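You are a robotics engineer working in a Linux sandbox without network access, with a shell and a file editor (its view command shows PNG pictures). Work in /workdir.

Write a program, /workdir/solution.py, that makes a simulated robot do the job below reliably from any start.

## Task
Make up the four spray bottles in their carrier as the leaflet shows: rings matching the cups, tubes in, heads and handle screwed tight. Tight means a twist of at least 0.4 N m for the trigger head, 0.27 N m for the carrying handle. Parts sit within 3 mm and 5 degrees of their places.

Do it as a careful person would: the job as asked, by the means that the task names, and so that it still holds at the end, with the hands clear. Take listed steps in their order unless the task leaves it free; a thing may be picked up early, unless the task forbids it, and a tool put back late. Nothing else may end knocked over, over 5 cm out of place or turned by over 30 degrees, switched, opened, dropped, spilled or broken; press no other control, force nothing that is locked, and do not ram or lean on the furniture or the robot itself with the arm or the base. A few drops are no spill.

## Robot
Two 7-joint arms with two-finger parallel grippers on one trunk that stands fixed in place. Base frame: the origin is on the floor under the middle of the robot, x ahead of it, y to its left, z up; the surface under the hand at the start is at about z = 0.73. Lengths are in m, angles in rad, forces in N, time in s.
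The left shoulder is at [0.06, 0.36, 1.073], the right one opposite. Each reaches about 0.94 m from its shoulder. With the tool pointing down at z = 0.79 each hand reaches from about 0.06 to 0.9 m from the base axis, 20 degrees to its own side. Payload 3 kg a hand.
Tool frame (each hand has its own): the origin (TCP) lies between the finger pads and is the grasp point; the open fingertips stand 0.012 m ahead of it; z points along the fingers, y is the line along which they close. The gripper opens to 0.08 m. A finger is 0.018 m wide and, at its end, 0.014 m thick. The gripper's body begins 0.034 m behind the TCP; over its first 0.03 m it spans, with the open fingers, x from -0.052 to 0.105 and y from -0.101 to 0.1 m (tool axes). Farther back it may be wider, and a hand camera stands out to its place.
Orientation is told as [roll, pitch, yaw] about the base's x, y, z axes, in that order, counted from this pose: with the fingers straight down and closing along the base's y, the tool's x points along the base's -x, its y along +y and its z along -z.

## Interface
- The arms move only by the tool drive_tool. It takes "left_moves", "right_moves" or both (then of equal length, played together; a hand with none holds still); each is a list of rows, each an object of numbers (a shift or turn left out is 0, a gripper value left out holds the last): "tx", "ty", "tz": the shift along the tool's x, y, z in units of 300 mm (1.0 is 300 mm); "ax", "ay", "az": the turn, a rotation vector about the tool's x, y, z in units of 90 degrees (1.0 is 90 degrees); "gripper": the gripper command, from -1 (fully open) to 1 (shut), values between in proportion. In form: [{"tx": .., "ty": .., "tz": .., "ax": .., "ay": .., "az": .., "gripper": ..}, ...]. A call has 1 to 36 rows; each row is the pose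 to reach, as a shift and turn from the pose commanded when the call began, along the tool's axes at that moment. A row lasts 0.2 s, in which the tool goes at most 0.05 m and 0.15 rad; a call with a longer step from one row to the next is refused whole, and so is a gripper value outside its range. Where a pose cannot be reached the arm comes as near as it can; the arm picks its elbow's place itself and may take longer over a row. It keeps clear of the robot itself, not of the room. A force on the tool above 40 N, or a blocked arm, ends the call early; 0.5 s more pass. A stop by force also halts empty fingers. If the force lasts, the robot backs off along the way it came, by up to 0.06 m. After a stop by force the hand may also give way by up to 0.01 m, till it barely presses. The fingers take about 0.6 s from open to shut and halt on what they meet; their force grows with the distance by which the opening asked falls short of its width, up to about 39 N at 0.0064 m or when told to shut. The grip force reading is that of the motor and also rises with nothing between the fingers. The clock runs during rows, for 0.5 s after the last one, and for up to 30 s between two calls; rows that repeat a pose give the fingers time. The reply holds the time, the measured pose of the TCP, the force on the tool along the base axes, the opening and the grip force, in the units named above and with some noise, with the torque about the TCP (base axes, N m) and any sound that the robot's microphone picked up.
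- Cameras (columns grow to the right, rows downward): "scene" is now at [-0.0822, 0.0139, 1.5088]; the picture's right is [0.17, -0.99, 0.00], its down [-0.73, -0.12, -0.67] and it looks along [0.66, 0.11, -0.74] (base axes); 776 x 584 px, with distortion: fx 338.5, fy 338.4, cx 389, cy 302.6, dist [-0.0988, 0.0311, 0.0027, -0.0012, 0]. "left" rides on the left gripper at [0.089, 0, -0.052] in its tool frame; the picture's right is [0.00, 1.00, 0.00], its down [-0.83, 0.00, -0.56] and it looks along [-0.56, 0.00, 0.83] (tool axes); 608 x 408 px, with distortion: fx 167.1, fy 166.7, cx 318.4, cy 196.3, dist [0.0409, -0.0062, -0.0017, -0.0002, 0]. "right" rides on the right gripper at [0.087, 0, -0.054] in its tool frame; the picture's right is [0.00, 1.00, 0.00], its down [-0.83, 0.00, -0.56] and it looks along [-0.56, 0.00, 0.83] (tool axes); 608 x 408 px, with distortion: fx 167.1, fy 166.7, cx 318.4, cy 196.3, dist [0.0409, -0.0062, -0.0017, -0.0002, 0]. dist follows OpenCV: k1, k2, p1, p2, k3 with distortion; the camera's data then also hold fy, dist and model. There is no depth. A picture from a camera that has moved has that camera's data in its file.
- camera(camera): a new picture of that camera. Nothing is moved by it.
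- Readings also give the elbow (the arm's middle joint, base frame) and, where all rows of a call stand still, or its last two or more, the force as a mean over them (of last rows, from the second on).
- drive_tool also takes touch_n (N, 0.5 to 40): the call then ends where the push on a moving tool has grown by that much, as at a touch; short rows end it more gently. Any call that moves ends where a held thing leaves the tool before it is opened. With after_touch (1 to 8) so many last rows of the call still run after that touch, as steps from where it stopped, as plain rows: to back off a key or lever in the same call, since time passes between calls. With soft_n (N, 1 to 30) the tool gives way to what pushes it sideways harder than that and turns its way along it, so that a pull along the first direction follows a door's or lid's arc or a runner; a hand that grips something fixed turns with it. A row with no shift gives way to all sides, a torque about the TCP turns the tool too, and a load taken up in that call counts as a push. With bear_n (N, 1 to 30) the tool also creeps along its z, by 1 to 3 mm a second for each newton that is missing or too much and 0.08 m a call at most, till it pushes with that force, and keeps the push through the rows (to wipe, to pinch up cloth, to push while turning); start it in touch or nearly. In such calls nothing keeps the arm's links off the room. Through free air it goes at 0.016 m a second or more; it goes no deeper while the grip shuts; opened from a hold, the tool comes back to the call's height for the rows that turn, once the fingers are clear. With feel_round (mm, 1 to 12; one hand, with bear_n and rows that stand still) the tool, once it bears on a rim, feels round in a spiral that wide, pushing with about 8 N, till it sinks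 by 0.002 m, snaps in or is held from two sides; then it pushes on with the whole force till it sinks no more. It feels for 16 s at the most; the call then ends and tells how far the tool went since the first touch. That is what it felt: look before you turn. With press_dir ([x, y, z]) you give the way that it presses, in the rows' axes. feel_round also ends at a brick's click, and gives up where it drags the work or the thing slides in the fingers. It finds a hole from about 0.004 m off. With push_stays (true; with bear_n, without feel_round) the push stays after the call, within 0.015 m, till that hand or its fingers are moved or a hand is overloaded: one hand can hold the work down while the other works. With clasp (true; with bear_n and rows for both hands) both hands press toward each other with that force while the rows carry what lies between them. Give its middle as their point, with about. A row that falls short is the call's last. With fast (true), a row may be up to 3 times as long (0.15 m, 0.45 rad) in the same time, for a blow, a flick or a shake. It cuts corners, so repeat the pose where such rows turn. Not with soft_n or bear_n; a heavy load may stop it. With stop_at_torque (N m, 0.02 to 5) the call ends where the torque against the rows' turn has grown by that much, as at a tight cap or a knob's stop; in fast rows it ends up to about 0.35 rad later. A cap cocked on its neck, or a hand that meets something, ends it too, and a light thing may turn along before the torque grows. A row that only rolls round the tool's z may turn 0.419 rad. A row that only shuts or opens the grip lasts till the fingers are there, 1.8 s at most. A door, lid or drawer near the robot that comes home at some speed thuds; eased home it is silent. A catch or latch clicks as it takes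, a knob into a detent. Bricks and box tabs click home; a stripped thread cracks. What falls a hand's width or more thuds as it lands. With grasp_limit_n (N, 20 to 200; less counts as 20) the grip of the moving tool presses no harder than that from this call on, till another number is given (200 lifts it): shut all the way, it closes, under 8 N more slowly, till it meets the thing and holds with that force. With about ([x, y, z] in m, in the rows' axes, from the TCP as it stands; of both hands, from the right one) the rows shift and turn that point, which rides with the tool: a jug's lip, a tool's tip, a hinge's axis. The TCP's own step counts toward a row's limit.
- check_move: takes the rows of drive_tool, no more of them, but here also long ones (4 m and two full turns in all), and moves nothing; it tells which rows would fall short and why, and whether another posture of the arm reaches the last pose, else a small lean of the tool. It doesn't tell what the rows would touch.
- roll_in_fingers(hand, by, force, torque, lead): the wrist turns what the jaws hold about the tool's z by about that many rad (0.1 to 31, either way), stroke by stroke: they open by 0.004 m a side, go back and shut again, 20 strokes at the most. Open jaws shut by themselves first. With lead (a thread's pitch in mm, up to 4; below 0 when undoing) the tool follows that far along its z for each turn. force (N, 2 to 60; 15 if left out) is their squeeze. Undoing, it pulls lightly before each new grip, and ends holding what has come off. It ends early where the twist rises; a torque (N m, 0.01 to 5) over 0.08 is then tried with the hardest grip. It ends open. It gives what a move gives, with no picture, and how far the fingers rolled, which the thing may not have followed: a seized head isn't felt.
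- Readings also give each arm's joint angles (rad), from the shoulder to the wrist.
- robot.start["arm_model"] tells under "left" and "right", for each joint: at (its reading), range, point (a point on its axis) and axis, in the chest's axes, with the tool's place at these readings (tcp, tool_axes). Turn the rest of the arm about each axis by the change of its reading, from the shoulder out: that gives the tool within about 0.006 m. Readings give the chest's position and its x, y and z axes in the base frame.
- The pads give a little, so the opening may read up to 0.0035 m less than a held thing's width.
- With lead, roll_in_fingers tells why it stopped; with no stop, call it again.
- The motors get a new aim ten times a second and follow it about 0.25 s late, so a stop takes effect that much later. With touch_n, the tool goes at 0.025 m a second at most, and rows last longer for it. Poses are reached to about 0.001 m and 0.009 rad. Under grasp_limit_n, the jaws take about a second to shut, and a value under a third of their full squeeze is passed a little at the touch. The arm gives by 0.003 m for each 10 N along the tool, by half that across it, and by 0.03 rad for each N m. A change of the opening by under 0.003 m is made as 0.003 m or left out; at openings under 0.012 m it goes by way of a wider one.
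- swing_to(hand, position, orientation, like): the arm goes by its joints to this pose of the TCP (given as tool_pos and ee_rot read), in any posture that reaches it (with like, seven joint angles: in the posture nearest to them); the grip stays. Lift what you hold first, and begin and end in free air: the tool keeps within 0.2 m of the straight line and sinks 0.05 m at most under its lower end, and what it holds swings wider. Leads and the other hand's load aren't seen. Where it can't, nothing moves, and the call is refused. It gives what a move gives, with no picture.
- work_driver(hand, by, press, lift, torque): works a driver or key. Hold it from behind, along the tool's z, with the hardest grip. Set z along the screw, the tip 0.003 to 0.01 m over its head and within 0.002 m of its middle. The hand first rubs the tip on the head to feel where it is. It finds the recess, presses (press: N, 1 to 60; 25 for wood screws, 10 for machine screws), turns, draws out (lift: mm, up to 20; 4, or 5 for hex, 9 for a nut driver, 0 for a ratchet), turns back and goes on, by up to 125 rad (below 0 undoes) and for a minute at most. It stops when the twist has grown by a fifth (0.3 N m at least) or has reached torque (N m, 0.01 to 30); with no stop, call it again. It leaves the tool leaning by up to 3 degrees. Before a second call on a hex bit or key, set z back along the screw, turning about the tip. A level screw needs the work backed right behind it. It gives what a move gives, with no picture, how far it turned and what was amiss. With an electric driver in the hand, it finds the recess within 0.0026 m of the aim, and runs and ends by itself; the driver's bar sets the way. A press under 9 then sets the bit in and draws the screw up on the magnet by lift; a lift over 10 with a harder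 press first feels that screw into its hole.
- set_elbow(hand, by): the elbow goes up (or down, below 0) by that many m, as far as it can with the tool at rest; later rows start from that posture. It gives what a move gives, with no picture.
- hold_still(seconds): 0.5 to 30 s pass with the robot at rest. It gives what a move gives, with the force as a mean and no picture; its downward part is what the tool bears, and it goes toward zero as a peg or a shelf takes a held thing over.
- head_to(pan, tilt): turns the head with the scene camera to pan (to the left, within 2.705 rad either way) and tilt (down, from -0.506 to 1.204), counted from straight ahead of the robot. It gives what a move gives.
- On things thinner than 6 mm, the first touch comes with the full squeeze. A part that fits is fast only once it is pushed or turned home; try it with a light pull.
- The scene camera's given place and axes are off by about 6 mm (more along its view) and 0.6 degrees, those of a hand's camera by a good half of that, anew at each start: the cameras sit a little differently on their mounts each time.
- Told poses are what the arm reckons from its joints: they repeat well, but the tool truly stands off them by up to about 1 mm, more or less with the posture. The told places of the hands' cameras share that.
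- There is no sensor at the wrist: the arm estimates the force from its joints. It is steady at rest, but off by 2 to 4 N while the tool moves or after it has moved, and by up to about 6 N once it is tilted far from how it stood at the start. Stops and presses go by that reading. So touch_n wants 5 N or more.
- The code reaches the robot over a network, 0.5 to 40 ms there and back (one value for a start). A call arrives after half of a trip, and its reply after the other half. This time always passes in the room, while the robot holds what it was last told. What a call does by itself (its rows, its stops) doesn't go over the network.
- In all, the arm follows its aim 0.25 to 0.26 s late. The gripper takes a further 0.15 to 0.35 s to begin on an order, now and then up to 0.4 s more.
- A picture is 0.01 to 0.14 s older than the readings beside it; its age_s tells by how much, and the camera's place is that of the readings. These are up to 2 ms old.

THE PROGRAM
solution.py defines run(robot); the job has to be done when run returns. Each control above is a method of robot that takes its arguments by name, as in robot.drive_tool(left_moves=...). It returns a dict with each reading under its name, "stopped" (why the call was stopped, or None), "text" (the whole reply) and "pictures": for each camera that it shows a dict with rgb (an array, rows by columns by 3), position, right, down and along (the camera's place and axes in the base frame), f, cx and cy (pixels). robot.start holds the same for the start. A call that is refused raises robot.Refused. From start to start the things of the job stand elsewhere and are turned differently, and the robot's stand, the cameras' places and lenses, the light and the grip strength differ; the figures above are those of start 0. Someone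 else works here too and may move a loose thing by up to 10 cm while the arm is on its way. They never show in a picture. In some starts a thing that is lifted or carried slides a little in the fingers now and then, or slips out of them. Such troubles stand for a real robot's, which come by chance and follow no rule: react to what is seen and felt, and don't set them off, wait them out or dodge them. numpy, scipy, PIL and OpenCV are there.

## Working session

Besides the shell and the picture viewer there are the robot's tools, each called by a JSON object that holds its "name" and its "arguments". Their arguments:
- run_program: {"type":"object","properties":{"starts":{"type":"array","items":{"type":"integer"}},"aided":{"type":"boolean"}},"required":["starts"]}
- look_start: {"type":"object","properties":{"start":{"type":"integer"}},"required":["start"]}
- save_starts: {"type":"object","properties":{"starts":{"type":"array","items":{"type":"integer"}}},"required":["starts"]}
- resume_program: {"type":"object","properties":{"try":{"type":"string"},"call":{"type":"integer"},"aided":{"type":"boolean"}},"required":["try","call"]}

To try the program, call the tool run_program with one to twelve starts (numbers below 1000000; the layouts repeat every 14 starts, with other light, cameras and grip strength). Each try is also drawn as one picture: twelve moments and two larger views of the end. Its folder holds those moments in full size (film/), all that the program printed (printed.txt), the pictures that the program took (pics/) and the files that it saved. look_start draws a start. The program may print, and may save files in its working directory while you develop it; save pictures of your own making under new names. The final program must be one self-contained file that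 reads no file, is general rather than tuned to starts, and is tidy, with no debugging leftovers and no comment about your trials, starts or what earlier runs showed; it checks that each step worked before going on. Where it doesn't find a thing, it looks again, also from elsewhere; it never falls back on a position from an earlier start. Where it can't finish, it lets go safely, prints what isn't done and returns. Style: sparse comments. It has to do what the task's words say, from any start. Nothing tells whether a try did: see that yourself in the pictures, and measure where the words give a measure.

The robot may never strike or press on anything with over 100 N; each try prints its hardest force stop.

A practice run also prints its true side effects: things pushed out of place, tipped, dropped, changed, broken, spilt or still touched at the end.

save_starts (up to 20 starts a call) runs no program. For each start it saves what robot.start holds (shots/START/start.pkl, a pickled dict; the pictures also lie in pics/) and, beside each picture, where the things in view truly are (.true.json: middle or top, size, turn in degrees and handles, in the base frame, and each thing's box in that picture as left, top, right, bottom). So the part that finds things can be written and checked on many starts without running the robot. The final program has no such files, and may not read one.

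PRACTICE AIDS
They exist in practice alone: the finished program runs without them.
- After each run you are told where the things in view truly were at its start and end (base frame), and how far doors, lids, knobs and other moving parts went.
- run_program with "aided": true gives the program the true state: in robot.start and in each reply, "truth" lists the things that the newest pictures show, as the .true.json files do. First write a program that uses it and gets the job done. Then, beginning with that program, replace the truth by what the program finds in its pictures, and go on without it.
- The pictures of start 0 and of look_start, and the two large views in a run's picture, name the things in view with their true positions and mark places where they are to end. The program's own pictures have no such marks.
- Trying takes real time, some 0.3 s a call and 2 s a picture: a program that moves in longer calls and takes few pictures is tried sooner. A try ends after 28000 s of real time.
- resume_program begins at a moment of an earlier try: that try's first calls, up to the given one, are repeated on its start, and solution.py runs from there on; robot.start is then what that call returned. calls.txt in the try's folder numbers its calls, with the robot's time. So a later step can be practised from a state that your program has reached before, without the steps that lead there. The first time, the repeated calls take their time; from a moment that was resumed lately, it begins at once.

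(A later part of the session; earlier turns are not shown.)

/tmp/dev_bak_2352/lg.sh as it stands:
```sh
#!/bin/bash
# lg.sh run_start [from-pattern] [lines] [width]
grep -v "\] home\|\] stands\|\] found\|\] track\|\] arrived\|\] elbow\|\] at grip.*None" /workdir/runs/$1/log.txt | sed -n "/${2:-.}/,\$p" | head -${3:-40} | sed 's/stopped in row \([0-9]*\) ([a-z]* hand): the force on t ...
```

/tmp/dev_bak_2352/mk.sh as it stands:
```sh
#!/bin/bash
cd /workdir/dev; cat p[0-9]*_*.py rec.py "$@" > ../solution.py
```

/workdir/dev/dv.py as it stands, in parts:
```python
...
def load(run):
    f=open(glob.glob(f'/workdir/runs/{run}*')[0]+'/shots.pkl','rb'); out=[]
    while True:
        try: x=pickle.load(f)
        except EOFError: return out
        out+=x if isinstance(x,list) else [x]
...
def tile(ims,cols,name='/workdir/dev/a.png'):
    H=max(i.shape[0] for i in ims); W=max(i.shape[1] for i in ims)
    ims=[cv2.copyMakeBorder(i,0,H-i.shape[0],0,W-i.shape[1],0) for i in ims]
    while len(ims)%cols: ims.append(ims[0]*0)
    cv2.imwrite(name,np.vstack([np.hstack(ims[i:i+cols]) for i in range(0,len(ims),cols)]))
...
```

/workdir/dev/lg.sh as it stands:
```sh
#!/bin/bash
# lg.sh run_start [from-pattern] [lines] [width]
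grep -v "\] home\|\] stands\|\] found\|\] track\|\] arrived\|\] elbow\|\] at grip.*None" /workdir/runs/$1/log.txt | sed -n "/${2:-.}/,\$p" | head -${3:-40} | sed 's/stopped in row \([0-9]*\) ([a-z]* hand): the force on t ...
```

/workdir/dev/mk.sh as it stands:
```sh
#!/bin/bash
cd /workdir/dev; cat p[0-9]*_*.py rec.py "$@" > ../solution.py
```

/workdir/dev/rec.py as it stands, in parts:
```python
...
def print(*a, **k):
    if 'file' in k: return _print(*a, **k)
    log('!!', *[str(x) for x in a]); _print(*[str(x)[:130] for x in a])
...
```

```bash
cd /workdir/dev; sed -n 50,120p sim.py | cut -c1-220
```

```text
        if short: note('SHORT',k,ps[-1].p,qs[-1].round(2))
        return s.reading(None,'out of reach' if short else '')
    def check_move(s,left_moves=None,right_moves=None):
        k='left' if left_moves else 'right'; ps=s.poses(k,left_moves or right_moves); s.t+=.1
        qs=s.ch[k].track(ps,s.q[k]); p=s.ch[k].forward(qs)[0]
        return dict(text='short' if max(norm(a-b.p) for a,b in zip(p,ps))>.004 else 'fine')
    def swing_to(s,hand,like,position,orientation):
        P=Pose(position,Rotation.from_euler('xyz',orientation).as_matrix()@DOWN); q=s.ch[hand].track([P]*3,np.array(like))[-1]
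        s.q[hand]=q; s.t+=1.4; return s.reading()
    def hold_still(s,seconds): s.t+=seconds; return s.reading()
    def head_to(s,**k): s.t+=1; return s.reading()
def drop(world,part,at,rng,lying=True,reach=.06):
    room=Room(world,but=[part]); kind=part.kind
    for i in range(400):
        rests=[r for r in kind.rests if (r.z[2]<.7)==lying] or kind.rests
        p=at+rng.normal(0,reach*(.3+i/200),3); p[2]=0; pose=rests[rng.integers(len(rests))].shifted(p); sk=pose(kind.skin)
        g=world.ground(sk,.002)
        if np.ptp(g)>0 or not within(world.station.inv()(sk),DESK,-.004).all(): continue
        pose=pose.shifted(Z*g[0])
        if room.tree.query(pose(kind.skin))[0].min()>.006 and min(s.distance(P.inv()(pose(kind.skin[::7]))).min() for P,ss in world.things([part]) for s in ss)>.002: return pose
def layout(n):
    st,lf,ps=W[n%14 if n%14 in W else 8]; rng=np.random.default_rng(n)
    w=World(Pose(*st),['blue','green','red','yellow'])
    w.leaflet=[(Pose(*lf[0]),LEAFLET),(Pose(*lf[1]),LEAFLET_FOOT)]
    w.parts=[Part(KINDS[k],Pose(p,R),s) for k,p,R,s in ps]
    if n%14 not in W or n>=14:
        m=rng.choice(list(W)); S=Pose(*W[m][0]); own=w.station if n%14 in W else w.station.shifted([.05,.05,0])
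        w.leaflet=[((own*w.station.inv())*p,x) for p,x in w.leaflet]; w.station=own
        w.parts=[Part(KINDS[k],own*S.inv()*Pose(p,R),s) for k,p,R,s in W[m][2]]
        w.leaflet=[(own*S.inv()*Pose(*p),x) for p,x in zip(W[m][1],(LEAFLET,LEAFLET_FOOT))]
        for p in w.parts:
            if p.state=='loose' and n>=14: p.pose=drop(w,p,p.middle,rng,not p.upright,.04) or p.pose
    return w
class Sim(Job):
    audit=True; tag=''; slips=0; LAST=999
    def __init__(s,n,slips=0):
        CUR[0]=s; NOTES.clear(); super().__init__(Fake(n)); s.n=n; s.rng=np.random.default_rng(n+1000); s.slips=slips; s.lost=[]; s.total=0; s.times=[]
    def find_bearings(s):
        for hand in s.hands:
            hand.line(Pose(level(hand.pose.p, max(1.15, hand.pose.p[2])), DOWN), .01, gap=WIDEST); hand.line(hand.rest, .01); hand.swing(hand.rest_joints)
        s.world=layout(s.n); s.world.prepare=lambda v:v; s.tag='bearings'
        for hand in s.hands:
            middle=s.world.station.p; above = hand.nearer(Pose(level(middle - .05 * X, 1.1), DOWN)); s.line(hand, above, .01, 1)
            for eye, yaw in (((-.03, -.08, .26), 70), ((-.03, .08, .26), -70), ((-.08, 0, .25), 0)):
                s.line(hand, hand.nearer(eye_at(middle + eye, yaw)), .01, 1)
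            s.line(hand, above, .01, 1); s.line(hand, hand.rest, .01, 1)
    def look(s,hand): return 1
    def scene(s): return 1
    def survey(s,seats=list):
        keep=list(s.world.parts)
        if not s.first: s.world.parts=[p for p in keep if p.state=='home']
        v=s.look_round(.36,0); s.first=1
        if len(v)<7: note('views',len(v))
        s.world.parts=keep+s.lost; s.lost=[]
    def confirm(s,hand,part): pass
    def inspect(s,part): return True
    def pick_up(s,pick):
        super().pick_up(pick); hand=pick.hand
        if s.rng.random()<s.slips:
            part=hand.load; part.pose=drop(s.world,part,part.middle,s.rng); part.state='loose'; s.lost.append(part); s.link.robot.gap[hand.side]=0; hand.taken,t=None,hand.taken; hand.grip(0); hand.taken=t
            note('drop',part.kind.name,s.world.station.inv()(part.middle).round(2),part.pose.z.round(1)); s.check(hand)
    def push(s,hand,poses,q):
        super().push(hand,poses,q); part=min([p for p in s.world.parts if p.state in ('loose','stray')],key=lambda p:np.linalg.norm(p.pose(p.kind.skin)-poses[0].p,axis=1).min()); part.pose=poses[-1]*poses[0].inv()*part.p
    def sight(s,hand,seat,tool): return tool
    def insert(s,hand,seat,tool):
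        s.line(hand,tool.shifted(Z*(seat.entry+.004)),.0006,.3); hand.drive(creep(hand.pose,tool,.004),touch_n=7); return True
    def turn_till_tight(s,hand,axis,end):
        end=max(end,-1425*DEG-s.total); hand.drive(arc(hand.pose,axis,0,end,.06)); s.total+=end; return s.total<-1424*DEG
    def take(s,step,kind,i):
        s.tag=f'{step.__name__} {kind.name} {i}'; log('===',s.tag); t=s.link.robot.t; s.link.robot.tw=0
        if len(s.times)>=s.LAST: raise Enough
```

```bash
cd /workdir/dev; sed -i 's/touch_n=7); return True/touch_n=7); return 0/' sim.py; timeout 400 python3 sim.py 6 2>&1 | tail -5 | cut -c1-200; ./mk.sh x0.py; tail -3 ../solution.py; df -h /workdir | tail -1; free -m
```

```text
L6 t1544 cpu76 worst(np.float64(0.0072), 'right', 'screw_handle handle 0') {'fit': 556, 'run_down': 286, 'tighten': 290, 'aim_nozzle': 114, 'screw_handle': 226}
    log('end', 'cpu %.0f wall %.0f' % (time.process_time(), time.time() - T0))


/dev/vda        252G  7.7G   74G  10% /
               total        used        free      shared  buff/cache   available
Mem:            3984         361        3517          13         342        3623
Swap:              0           0           0
```

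{"name": "run_program", "arguments": {"starts": [129,139,113,114,116,117]}}

```text
start 129: the program ran to its end; ended at 2209 s after 1093 calls; force stops 0; side effects: none; picture: runs/036_start129/film.png
truly, at the start (base frame, m): clear bottle middle [0.523, 0.058, 0.816], turned -59.0 degrees; red neck ring middle [0.737, 0.156, 0.747], turned -134.0 degrees; dip tube middle [0.831, -0.243, 0.818], turned -90.0 degrees; clear bottle middle [0.763, 0.281, 0.816], turned 81.0 degrees; blue neck ring middle [0.512, 0.237, 0.744], turned 27.0 degrees; dip tube middle [0.83, -0.297, 0.818], turned -90.0 degrees; clear bottle middle [0.824, 0.1, 0.816], turned -123.0 degrees; yellow neck ring middle [0.666, 0.357, 0.747], turned -58.0 degrees; dip tube middle [0.83, -0.352, 0.818], turned -90.0 degrees; clear bottle middle [0.906, 0.245, 0.805], turned 5.0 degrees; green neck ring middle [0.663, 0.282, 0.747], turned 43.0 degrees; dip tube middle [0.83, -0.408, 0.818], turned -90.0 degrees; trigger head middle [0.552, -0.095, 0.754], turned -93.0 degrees; trigger head middle [0.662, -0.45, 0.754], turned -117.0 degrees; trigger head middle [0.538, -0.425, 0.754], turned 0.0 degrees; trigger head middle [0.753, -0.333, 0.754], turned 34.0 degrees
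truly, at the end (base frame, m): clear bottle middle [0.794, -0.098, 0.822], turned -150.0 degrees; red neck ring middle [0.687, 0.008, 0.874], turned 23.0 degrees; clear bottle middle [0.687, -0.1, 0.822], turned -35.0 degrees; blue neck ring middle [0.793, 0.01, 0.874], turned 139.0 degrees; clear bottle middle [0.793, 0.008, 0.822], turned 175.0 degrees; yellow neck ring middle [0.687, -0.1, 0.874], turned -117.0 degrees; dip tube middle [0.687, 0.008, 0.836], turned 167.0 degrees; clear bottle middle [0.686, 0.009, 0.822], turned 128.0 degrees; green neck ring middle [0.793, -0.099, 0.874], turned -120.0 degrees; dip tube middle [0.688, -0.1, 0.836], turned -72.0 degrees; trigger head middle [0.792, 0.024, 0.915], turned -85.0 degrees; trigger head middle [0.686, 0.024, 0.915], turned -89.0 degrees; trigger head middle [0.794, -0.114, 0.915], turned 90.0 degrees; trigger head middle [0.687, -0.115, 0.915], turned 90.0 degrees; carrying handle middle [0.765, 0.084, 0.77], turned 29.0 degrees
fit: handle: the handle slipped out of the fingers
fit: handle: it had to be pushed clear first
fit: handle: no hand can take one
fit: handle: no hand can take one
fit: handle: no hand can take one
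fit: handle: no hand can take one
fit: handle: no hand can take one
fit: handle: it had to be pushed clear first
fit: handle: no hand can take one
fit: handle: no hand can take one
not done: fit: handle; screw handle: handle

start 139: the program ran to its end; ended at 1780 s after 982 calls; force stops 0; side effects: none; picture: runs/036_start139/film.png
truly, at the start (base frame, m): clear bottle middle [0.696, 0.383, 0.816], turned -65.0 degrees; red neck ring middle [0.544, 0.294, 0.747], turned -36.0 degrees; dip tube middle [0.831, -0.193, 0.818], turned -90.0 degrees; clear bottle middle [0.623, 0.544, 0.757], turned -5.0 degrees; blue neck ring middle [0.51, -0.138, 0.744], turned -17.0 degrees; dip tube middle [0.83, -0.247, 0.818], turned -90.0 degrees; clear bottle middle [0.822, 0.166, 0.816], turned 78.0 degrees; yellow neck ring middle [0.706, 0.154, 0.747], turned -67.0 degrees; dip tube middle [0.829, -0.301, 0.818], turned -90.0 degrees; clear bottle middle [0.834, 0.33, 0.816], turned 108.0 degrees; green neck ring middle [0.557, -0.04, 0.747], turned 53.0 degrees; dip tube middle [0.83, -0.357, 0.818], turned -90.0 degrees; trigger head middle [0.539, 0.028, 0.754], turned 15.0 degrees; trigger head middle [0.71, -0.14, 0.754], turned 77.0 degrees; trigger head middle [0.527, -0.279, 0.758], turned -126.0 degrees; trigger head middle [0.536, -0.375, 0.754], turned -150.0 degrees
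truly, at the end (base frame, m): clear bottle middle [0.792, 0.056, 0.822], turned -134.0 degrees; red neck ring middle [0.687, 0.059, 0.874], turned -163.0 degrees; clear bottle middle [0.687, 0.058, 0.822], turned 82.0 degrees; blue neck ring middle [0.793, 0.056, 0.874], turned 94.0 degrees; clear bottle middle [0.793, -0.048, 0.822], turned 20.0 degrees; yellow neck ring middle [0.687, -0.044, 0.874], turned -75.0 degrees; dip tube middle [0.687, 0.058, 0.836], turned 167.0 degrees; clear bottle middle [0.687, -0.045, 0.822], turned 146.0 degrees; green neck ring middle [0.793, -0.048, 0.874], turned 66.0 degrees; dip tube middle [0.688, -0.044, 0.836], turned -68.0 degrees; trigger head middle [0.792, 0.071, 0.915], turned -90.0 degrees; trigger head middle [0.687, -0.06, 0.915], turned 90.0 degrees; trigger head middle [0.687, 0.074, 0.915], turned -90.0 degrees; trigger head middle [0.793, -0.063, 0.915], turned 90.0 degrees; carrying handle middle [0.74, 0.005, 0.884], turned -61.0 degrees
fit: trigger head at the yellow cup: the trigger head slipped out of the fingers
done

start 113: the program ran to its end; ended at 1546 s after 843 calls; force stops 0; side effects: none; picture: runs/036_start113/film.png
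truly, at the start (base frame, m): clear bottle middle [0.44, 0.414, 0.816], turned 85.0 degrees; red neck ring middle [0.425, 0.107, 0.747], turned -72.0 degrees; dip tube middle [0.731, -0.143, 0.818], turned -90.0 degrees; clear bottle middle [0.562, 0.35, 0.816], turned -83.0 degrees; blue neck ring middle [0.486, 0.301, 0.747], turned 41.0 degrees; dip tube middle [0.73, -0.197, 0.818], turned -90.0 degrees; clear bottle middle [0.723, 0.197, 0.816], turned 59.0 degrees; yellow neck ring middle [0.547, 0.458, 0.747], turned 74.0 degrees; dip tube middle [0.729, -0.252, 0.818], turned -90.0 degrees; clear bottle middle [0.739, 0.379, 0.816], turned -169.0 degrees; green neck ring middle [0.598, 0.233, 0.747], turned 32.0 degrees; dip tube middle [0.73, -0.308, 0.818], turned -90.0 degrees; trigger head middle [0.501, -0.055, 0.754], turned -7.0 degrees; trigger head middle [0.612, -0.097, 0.754], turned -79.0 degrees; trigger head middle [0.498, -0.379, 0.75], turned 72.0 degrees; trigger head middle [0.513, -0.122, 0.754], turned -7.0 degrees
truly, at the end (base frame, m): clear bottle middle [0.587, 0.004, 0.822], turned 19.0 degrees; red neck ring middle [0.585, 0.109, 0.874], turned -137.0 degrees; dip tube middle [0.692, 0.11, 0.836], turned -117.0 degrees; clear bottle middle [0.693, 0.109, 0.822], turned -171.0 degrees; blue neck ring middle [0.694, 0.11, 0.874], turned -46.0 degrees; dip tube middle [0.585, 0.109, 0.836], turned -143.0 degrees; clear bottle middle [0.693, 0.002, 0.822], turned -52.0 degrees; yellow neck ring middle [0.587, 0.005, 0.874], turned -8.0 degrees; dip tube middle [0.693, 0.002, 0.836], turned -173.0 degrees; clear bottle middle [0.586, 0.109, 0.822], turned 142.0 degrees; green neck ring middle [0.692, 0.003, 0.874], turned -33.0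 degrees; dip tube middle [0.586, 0.004, 0.836], turned -99.0 degrees; trigger head middle [0.586, 0.125, 0.915], turned -90.0 degrees; trigger head middle [0.587, -0.011, 0.915], turned 90.0 degrees; trigger head middle [0.693, -0.013, 0.915], turned 90.0 degrees; trigger head middle [0.693, 0.125, 0.915], turned -90.0 degrees
done

start 114: the program ran to its end; ended at 1716 s after 902 calls; force stops 0; side effects: none; picture: runs/036_start114/film.png
truly, at the start (base frame, m): clear bottle middle [0.483, 0.228, 0.816], turned -105.0 degrees; red neck ring middle [0.415, 0.514, 0.736], turned 67.0 degrees; dip tube middle [0.681, -0.143, 0.818], turned -90.0 degrees; clear bottle middle [0.583, 0.333, 0.816], turned -54.0 degrees; blue neck ring middle [0.49, 0.492, 0.745], turned -96.0 degrees; dip tube middle [0.68, -0.197, 0.818], turned -90.0 degrees; clear bottle middle [0.641, 0.21, 0.816], turned -105.0 degrees; yellow neck ring middle [0.364, 0.273, 0.745], turned -99.0 degrees; dip tube middle [0.679, -0.252, 0.818], turned -90.0 degrees; clear bottle middle [0.829, 0.426, 0.757], turned -84.0 degrees; green neck ring middle [0.359, 0.404, 0.744], turned 5.0 degrees; dip tube middle [0.68, -0.308, 0.818], turned -90.0 degrees; trigger head middle [0.455, 0.035, 0.754], turned -3.0 degrees; trigger head middle [0.489, -0.262, 0.754], turned 112.0 degrees; trigger head middle [0.547, -0.099, 0.754], turned -36.0 degrees; trigger head middle [0.539, -0.398, 0.746], turned -66.0 degrees
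truly, at the end (base frame, m): clear bottle middle [0.643, 0.109, 0.822], turned -147.0 degrees; red neck ring middle [0.538, 0.108, 0.874], turned -135.0 degrees; dip tube middle [0.538, 0.003, 0.836], turned -110.0 degrees; clear bottle middle [0.538, 0.003, 0.822], turned -113.0 degrees; blue neck ring middle [0.643, 0.109, 0.874], turned -118.0 degrees; dip tube middle [0.538, 0.109, 0.836], turned -177.0 degrees; clear bottle middle [0.642, 0.004, 0.822], turned 158.0 degrees; yellow neck ring middle [0.538, 0.003, 0.874], turned 127.0 degrees; dip tube middle [0.644, 0.109, 0.836], turned -100.0 degrees; clear bottle middle [0.538, 0.109, 0.822], turned 156.0 degrees; green neck ring middle [0.642, 0.004, 0.874], turned 141.0 degrees; dip tube middle [0.642, 0.004, 0.836], turned -158.0 degrees; trigger head middle [0.538, -0.013, 0.915], turned 89.0 degrees; trigger head middle [0.642, -0.012, 0.915], turned 90.0 degrees; trigger head middle [0.644, 0.124, 0.915], turned -90.0 degrees; trigger head middle [0.538, 0.124, 0.915], turned -91.0 degrees
fit: bottle at the red cup: the bottle lies otherwise than it seemed
fit: bottle at the red cup: the bottle lies otherwise than it seemed
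fit: bottle at the red cup: the bottle lies otherwise than it seemed
done

start 116: the program ran to its end; ended at 1613 s after 873 calls; force stops 0; side effects: none; picture: runs/036_start116/film.png
truly, at the start (base frame, m): clear bottle middle [0.486, 0.31, 0.816], turned -176.0 degrees; red neck ring middle [0.472, 0.21, 0.747], turned -177.0 degrees; dip tube middle [0.731, -0.193, 0.818], turned -90.0 degrees; clear bottle middle [0.583, 0.365, 0.816], turned 179.0 degrees; blue neck ring middle [0.462, 0.061, 0.747], turned 156.0 degrees; dip tube middle [0.73, -0.247, 0.818], turned -90.0 degrees; clear bottle middle [0.678, 0.236, 0.816], turned 32.0 degrees; yellow neck ring middle [0.495, 0.424, 0.747], turned -54.0 degrees; dip tube middle [0.729, -0.301, 0.818], turned -90.0 degrees; clear bottle middle [0.789, 0.362, 0.805], turned -55.0 degrees; green neck ring middle [0.606, 0.462, 0.736], turned -3.0 degrees; dip tube middle [0.73, -0.358, 0.818], turned -90.0 degrees; trigger head middle [0.423, -0.092, 0.752], turned -61.0 degrees; trigger head middle [0.499, -0.306, 0.754], turned -47.0 degrees; trigger head middle [0.602, -0.163, 0.754], turned -62.0 degrees; trigger head middle [0.644, -0.429, 0.75], turned 95.0 degrees
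truly, at the end (base frame, m): clear bottle middle [0.693, 0.06, 0.822], turned 113.0 degrees; red neck ring middle [0.588, 0.06, 0.874], turned 74.0 degrees; dip tube middle [0.589, -0.047, 0.836], turned -132.0 degrees; clear bottle middle [0.589, -0.046, 0.822], turned 66.0 degrees; blue neck ring middle [0.693, 0.059, 0.874], turned 118.0 degrees; dip tube middle [0.586, 0.06, 0.836], turned -173.0 degrees; clear bottle middle [0.693, -0.047, 0.822], turned -83.0 degrees; yellow neck ring middle [0.589, -0.046, 0.874], turned -163.0 degrees; dip tube middle [0.693, 0.06, 0.836], turned -117.0 degrees; clear bottle middle [0.587, 0.06, 0.822], turned -166.0 degrees; green neck ring middle [0.694, -0.047, 0.874], turned -87.0 degrees; trigger head middle [0.693, 0.075, 0.915], turned -90.0 degrees; trigger head middle [0.587, 0.075, 0.915], turned -90.0 degrees; trigger head middle [0.589, -0.062, 0.915], turned 89.0 degrees; trigger head middle [0.693, -0.063, 0.915], turned 90.0 degrees; carrying handle middle [0.64, 0.006, 0.884], turned -61.0 degrees
done

start 117: the program ran to its end; ended at 1745 s after 977 calls; force stops 0; side effects: none; picture: runs/036_start117/film.png
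truly, at the start (base frame, m): clear bottle middle [0.537, 0.378, 0.816], turned 75.0 degrees; red neck ring middle [0.638, 0.396, 0.747], turned -21.0 degrees; dip tube middle [0.781, -0.193, 0.818], turned -90.0 degrees; clear bottle middle [0.67, 0.259, 0.816], turned 94.0 degrees; blue neck ring middle [0.651, 0.175, 0.747], turned 77.0 degrees; dip tube middle [0.78, -0.247, 0.818], turned -90.0 degrees; clear bottle middle [0.73, 0.174, 0.816], turned -82.0 degrees; yellow neck ring middle [0.532, 0.464, 0.736], turned 97.0 degrees; dip tube middle [0.78, -0.302, 0.818], turned -90.0 degrees; clear bottle middle [0.843, 0.303, 0.805], turned 120.0 degrees; green neck ring middle [0.531, 0.188, 0.747], turned -176.0 degrees; dip tube middle [0.78, -0.358, 0.818], turned -90.0 degrees; trigger head middle [0.603, -0.283, 0.754], turned 31.0 degrees; trigger head middle [0.529, -0.015, 0.754], turned -87.0 degrees; trigger head middle [0.634, -0.383, 0.754], turned -79.0 degrees; trigger head middle [0.464, -0.266, 0.749], turned 123.0 degrees
truly, at the end (base frame, m): clear bottle middle [0.743, 0.059, 0.822], turned -3.0 degrees; red neck ring middle [0.637, 0.06, 0.874], turned -163.0 degrees; dip tube middle [0.744, 0.059, 0.836], turned -153.0 degrees; clear bottle middle [0.635, -0.045, 0.822], turned 37.0 degrees; blue neck ring middle [0.743, 0.059, 0.874], turned 15.0 degrees; dip tube middle [0.743, -0.048, 0.836], turned -155.0 degrees; clear bottle middle [0.637, 0.06, 0.822], turned 149.0 degrees; yellow neck ring middle [0.636, -0.045, 0.874], turned -74.0 degrees; dip tube middle [0.637, 0.06, 0.836], turned -160.0 degrees; clear bottle middle [0.743, -0.048, 0.822], turned 26.0 degrees; green neck ring middle [0.745, -0.048, 0.874], turned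 28.0 degrees; dip tube middle [0.635, -0.044, 0.836], turned -101.0 degrees; trigger head middle [0.743, -0.063, 0.915], turned 90.0 degrees; trigger head middle [0.743, 0.075, 0.915], turned -90.0 degrees; trigger head middle [0.637, 0.075, 0.915], turned -90.0 degrees; trigger head middle [0.635, -0.061, 0.915], turned 90.0 degrees
tighten: trigger head at the blue cup: the left hand finds no way
done
```

```bash
cd /workdir/dev; grep -n "=== step\|!!" ../runs/036_start129/log.txt | tail -24 | cut -c1-130; ./lg.sh 036_start129 "fit handle" 70 190 | grep -v "\] route"
```

```text
485:[682 p84 t1195] === step 25 run_down trigger head 3 cpu 70 wall 2560
498:[701 p85 t1266] === step 26 tighten trigger head 3 cpu 71 wall 2770
529:[750 p87 t1342] === step 27 aim_nozzle trigger head 3 cpu 75 wall 2998
537:[760 p88 t1359] === step 28 fit handle 0 cpu 75 wall 3032
549:[772 p89 t1375] !! fit: handle: the handle slipped out of the fingers
586:[809 p99 t1443] === step 29 fit handle 0 cpu 108 wall 3156
590:[814 p99 t1483] !! fit: handle: it had to be pushed clear first
628:[848 p109 t1550] === step 30 fit handle 0 cpu 168 wall 3330
629:[848 p109 t1550] !! fit: handle: no hand can take one
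666:[882 p119 t1642] === step 31 fit handle 0 cpu 359 wall 3611
667:[882 p119 t1642] !! fit: handle: no hand can take one
704:[916 p129 t1732] === step 32 fit handle 0 cpu 541 wall 3889
705:[916 p129 t1732] !! fit: handle: no hand can take one
742:[951 p139 t1822] === step 33 fit handle 0 cpu 715 wall 4170
743:[951 p139 t1822] !! fit: handle: no hand can take one
780:[985 p149 t1912] === step 34 fit handle 0 cpu 896 wall 4446
781:[985 p149 t1912] !! fit: handle: no hand can take one
818:[1019 p159 t2003] === step 35 fit handle 0 cpu 1077 wall 4714
822:[1024 p159 t2043] !! fit: handle: it had to be pushed clear first
859:[1058 p169 t2110] === step 36 fit handle 0 cpu 1155 wall 4907
860:[1058 p169 t2110] !! fit: handle: no hand can take one
897:[1093 p179 t2209] === step 37 fit handle 0 cpu 1293 wall 5136
898:[1093 p179 t2209] !! fit: handle: no hand can take one
899:[1093 p179 t2209] !! not done: fit: handle; screw handle: handle
p88 t1359] === step 28 fit handle 0 cpu 75 wall 3032
p88 t1359] pick handle left [.7896 .3403 .8538] -12 .021 .2674 1.0
p89 t1365] confirm handle [.7898 .3415 .8541] [.0001 .0012 .0004] [ .3262 -.3428 -.0817] .9549
p89 t1365] room .012
p89 t1372] gap .0209 .021
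p89 t1375] SLIP handle [.7658 .1786 1.0211] .0 stopped in row 7 (left hand): the held thing left the tool; the commanded pose is now the measured one
p89 t1375] !! fit: handle: the handle slipped out of the fingers
p99 t1443] inspect handle stray [.7393 .1114 .7723] [-.1381 -.9741 .1793] 3 .6844
p99 t1443] === step 29 fit handle 0 cpu 108 wall 3156
p99 t1443] push handle left [.7169 .167 .755 ] [ . . -1.] [.7393 .1114 .755 ]
p99 t1483] !! fit: handle: it had to be pushed clear first
p109 t1550] inspect handle stray [.7672 .1053 .7692] [-.167 -.969 .1821] 3 .9093
p109 t1550] === step 30 fit handle 0 cpu 168 wall 3330
p109 t1550] !! fit: handle: no hand can take one
p119 t1642] inspect handle stray [.7674 .1052 .7686] [-.1666 -.9693 .1807] 3 .904
p119 t1642] === step 31 fit handle 0 cpu 359 wall 3611
p119 t1642] !! fit: handle: no hand can take one
```

View /workdir/runs/036_start129/film.png

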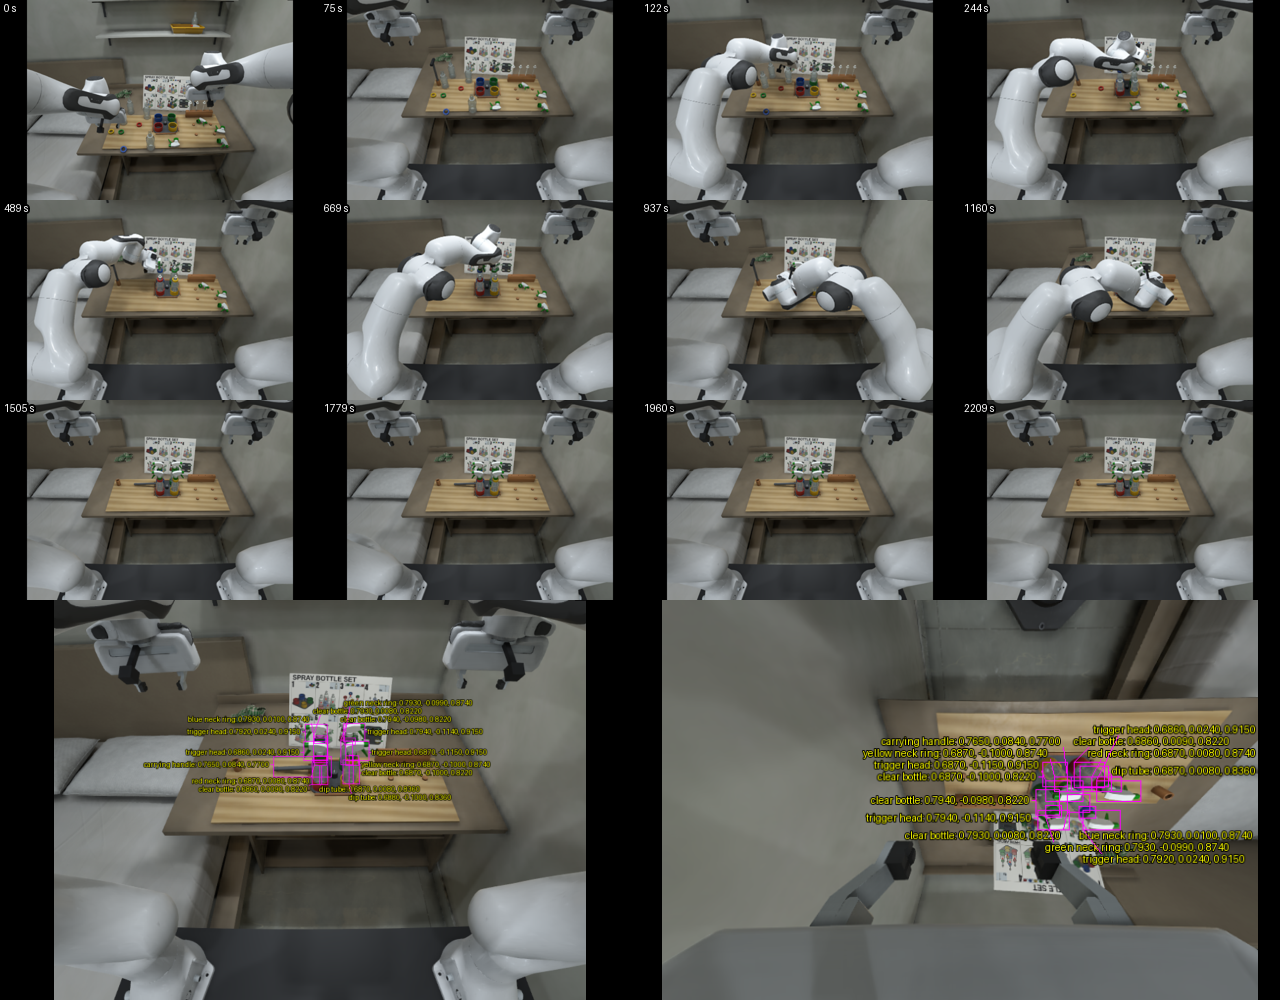

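```bash
cd /workdir/dev; cat dv.py | cut -c1-200 | head -60; ls ../runs/036_start129/pics | sed -n '95,112p' | tr '\n' ' '
```

```text
import os
os.environ['OMP_NUM_THREADS']='1'; os.environ['OPENBLAS_NUM_THREADS']='1'
import glob,pickle,json,time,sys
for f in sorted(glob.glob('/workdir/dev/p[0-9]*_*.py')): exec(compile(open(f).read(),f,'exec'))
np.set_printoptions(precision=4,suppress=True,linewidth=200)
CAR={0:(.65,.05),1:(.65,.05),2:(.6,.05),6:(.6,.05),3:(.75,-.05),4:(.65,0),5:(.7,0),7:(.55,.05),8:(.5,0),9:(.6,-.1),12:(.6,-.1),10:(.65,-.05),11:(.65,-.05),13:(.75,0)}
def load(run):
    f=open(glob.glob(f'/workdir/runs/{run}*')[0]+'/shots.pkl','rb'); out=[]
    while True:
        try: x=pickle.load(f)
        except EOFError: return out
        out+=x if isinstance(x,list) else [x]
def overlay(v,uv,sc=4,pad=12,flip=False,size=None,text=None):
    if not isinstance(uv,list): uv=[uv]
    a=np.vstack(uv)
    b=[max(0,int(a[:,0].min())-pad),max(0,int(a[:,1].min())-pad),min(int(v.size[0]),int(a[:,0].max())+pad),min(int(v.size[1]),int(a[:,1].max())+pad)] if len(a) else [0,0,608,408]
    if b[2]-b[0]<5 or b[3]-b[1]<5: b=[0,0,608,408]
    if size: sc=size/max(b[2]-b[0],b[3]-b[1])
    im=cv2.resize(np.clip(v.rgb[b[1]:b[3],b[0]:b[2],::-1]*1.25,0,255).astype(np.uint8),None,fx=sc,fy=sc,interpolation=cv2.INTER_CUBIC)
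    cols=[(0,255,255),(255,0,255),(255,255,0),(0,0,255)]
    for i,u in enumerate(uv):
        for q in np.clip((u-b[:2]+0.5)*sc-0.5,-999,9999): cv2.circle(im,(int(round(q[0]*16)),int(round(q[1]*16))),14,cols[i%4],-1,cv2.LINE_AA,4)
    im=im[::-1,::-1].copy() if flip else im
    if text: cv2.putText(im,text,(3,14),0,0.45,(0,255,255),1,cv2.LINE_AA)
    return im
def tile(ims,cols,name='/workdir/dev/a.png'):
    H=max(i.shape[0] for i in ims); W=max(i.shape[1] for i in ims)
    ims=[cv2.copyMakeBorder(i,0,H-i.shape[0],0,W-i.shape[1],0) for i in ims]
    while len(ims)%cols: ims.append(ims[0]*0)
    cv2.imwrite(name,np.vstack([np.hstack(ims[i:i+cols]) for i in range(0,len(ims),cols)]))
def fit_shape(x,sigma,sights,reaches,verbose=True):
    """like fit, but solids may depend on x: residual by nearest outline point"""
    x=np.array(x,float); sigma=np.array(sigma,float); mean=x.copy()
    for reach in reaches:
        marks=[]
        for view,pose,solids,others in sights(x):
            P,uv,n,col=contour(view,pose,solids,others); off,ok=find_edges(view,uv,n,col,reach)
            P=P[ok]
            # bind each point to the closest hull edge of its solid, or to a bore circle
            binds=[]
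            best=np.full(len(P),1e9); B=np.zeros((len(P),4))
            for k,s in enumerate(solids):
                a=s.verts[s.edges[:,2]]; d=s.verts[s.edges[:,3]]-a
                t=np.clip(np.einsum('pej,ej->pe',P[:,None]-a,d)/np.sum(d*d,1),0,1); dist=np.linalg.norm(a+t[...,None]*d-P[:,None],axis=2); j=dist.argmin(1) if len(P) else np.zeros(0,int); r=np.arange(
                best[m]=dist[r,j][m]; B[m]=np.c_[np.full(len(P),k),s.edges[j,2],s.edges[j,3],t[r,j]][m]
                if s.bore:
                    for w in (1,2):
                        dd=np.hypot(np.hypot(P[:,0],P[:,1])-s.bore[0],P[:,2]-s.bore[w]); m=dd<best; best[m]=dd[m]; B[m]=np.c_[np.full(len(P),k),np.full(len(P),-w),np.zeros(len(P)),np.arctan2(P[:,1],P[
            marks.append((B,n[ok],(uv+off[:,None]*n)[ok]))
        def misses(y,split=False):
            out=[]
            for (view,pose,solids,_),(B,n,e) in zip(sights(y),marks):
                P=np.zeros((len(B),3))
                for k,s in enumerate(solids):
                    m=(B[:,0]==k)&(B[:,1]>=0); b=B[m]; P[m]=s.verts[b[:,1].astype(int)]*(1-b[:,3:])+s.verts[b[:,2].astype(int)]*b[:,3:]
                    for w in (1,2):
                        m=(B[:,0]==k)&(B[:,1]==-w)
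                        if m.any(): P[m]=np.c_[s.bore[0]*np.cos(B[m,3]),s.bore[0]*np.sin(B[m,3]),np.full(m.sum(),s.bore[w])]
                out.append(np.sum((view.project(pose(P))-e)*n,1))
            return out if split else np.concatenate(out)
1079_left.json 1079_left.png 1082_left.json 1082_left.png 1092_left.json 1092_left.png 1095_left.json 1095_left.png 1098_left.json 1098_left.png 109_left.json 109_left.png 1103_right.json 1103_right.png 1106_right.json 1106_right.png 1109_right.json 1109_right.png 
```

```bash
cd /workdir/dev; sed -n 60,120p dv.py | cut -c1-200 | grep -n "^def \|^class \|^KINDS" ; cat z7.py | head -30; cat > z9.py <<'EOF'
from dv import *
S=load('036_start129')
ims=[]
for i in (96,97,98,106,107,108):
    p=S[i]; print(i,p['cam'],p['t'])
    ims.append(np.clip(p['rgb'][60:340,120:500,::-1]*1.4,0,255).astype(np.uint8))
tile(ims,3)
pickle.dump([S[i] for i in list(range(15))+list(range(88,110))],open('s129.pkl','wb'))
EOF
python3 z9.py
```

```text
9:def log(*a): pass
10:KINDS={k.name:k for k,_ in SET}
11:def world_of(s):
16:def view_of(p,w=None,s=None):
22:def held(p):
"""single recoveries after a drop"""
from sim import *
import warnings; warnings.simplefilter('ignore')
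def upto(job,kind,i):
    w=job.world
    for name,step,k,j in job.due():
        if step!=job.fit: continue
        if k is kind and j==i: break
        cand=[p for p in w.parts if p.kind is k and p.state!='fitted']; part=cand[job.rng.integers(len(cand))]
        seat=job.seat(k,j); w.parts.remove(part); part.pose,part.state=seat.pose,'fitted'; w.parts.append(part)
        if k is HEAD: part.pose=Pose(seat.pose.p-Z*.006,rot(Z*(90 if j%2==0 else -90)*DEG)); part.done={'run_down','tighten','aim_nozzle'}
def case(seed,which):
    rng=np.random.default_rng(seed); n=[0,1,2,3,4,5,6,8,9,10,11,12,13][rng.integers(13)]; job=Sim(n); job.rng=rng; job.audit=False
    job.world=w=layout(n); w.prepare=lambda v:v
    for h in job.hands: job.link.robot.q[h.side]=h.rest_joints.copy()
    job.link.reading=job.link.robot.reading()
    i=rng.integers(4); kind={'b':BOTTLE,'r':RINGS[w.colours[i]],'t':TUBE,'h':HEAD,'g':HANDLE}[which]; i=0 if kind is HANDLE else i
    upto(job,kind,i); cand=[p for p in w.parts if p.kind is kind and p.state!='fitted']; part=cand[rng.integers(len(cand))]
    seat=job.seat(kind,i); at=part.middle+rng.random()**2*(seat.pose.p-part.middle)
    part.pose=drop(w,part,at,rng,True,.12 if kind is BOTTLE else .08); part.state='loose'
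    w.parts=[p for p in w.parts if p is part or p not in cand or True]
    others=[p for p in cand if p is not part]
    if kind in (BOTTLE,HEAD,TUBE): w.parts=[p for p in w.parts if p not in others]
    return job,kind,i,part,n
if __name__=='__main__':
  VERB[0]=int(os.environ.get('V',0))
  for which in sys.argv[1]:
    ok=0; seeds=eval(sys.argv[2]); t=time.time(); shifts=0
    for seed in seeds:
        job,kind,i,part,n=case(seed,which); where=job.world.station.inv()(part.middle).round(2)[:2],part.pose.z.round(1)[:2]; t0=job.link.robot.t
96 left 1430.8
97 left 1434.6
98 left 1439.5
106 left 1537.7
107 left 1543.7
108 left 1546.3
```

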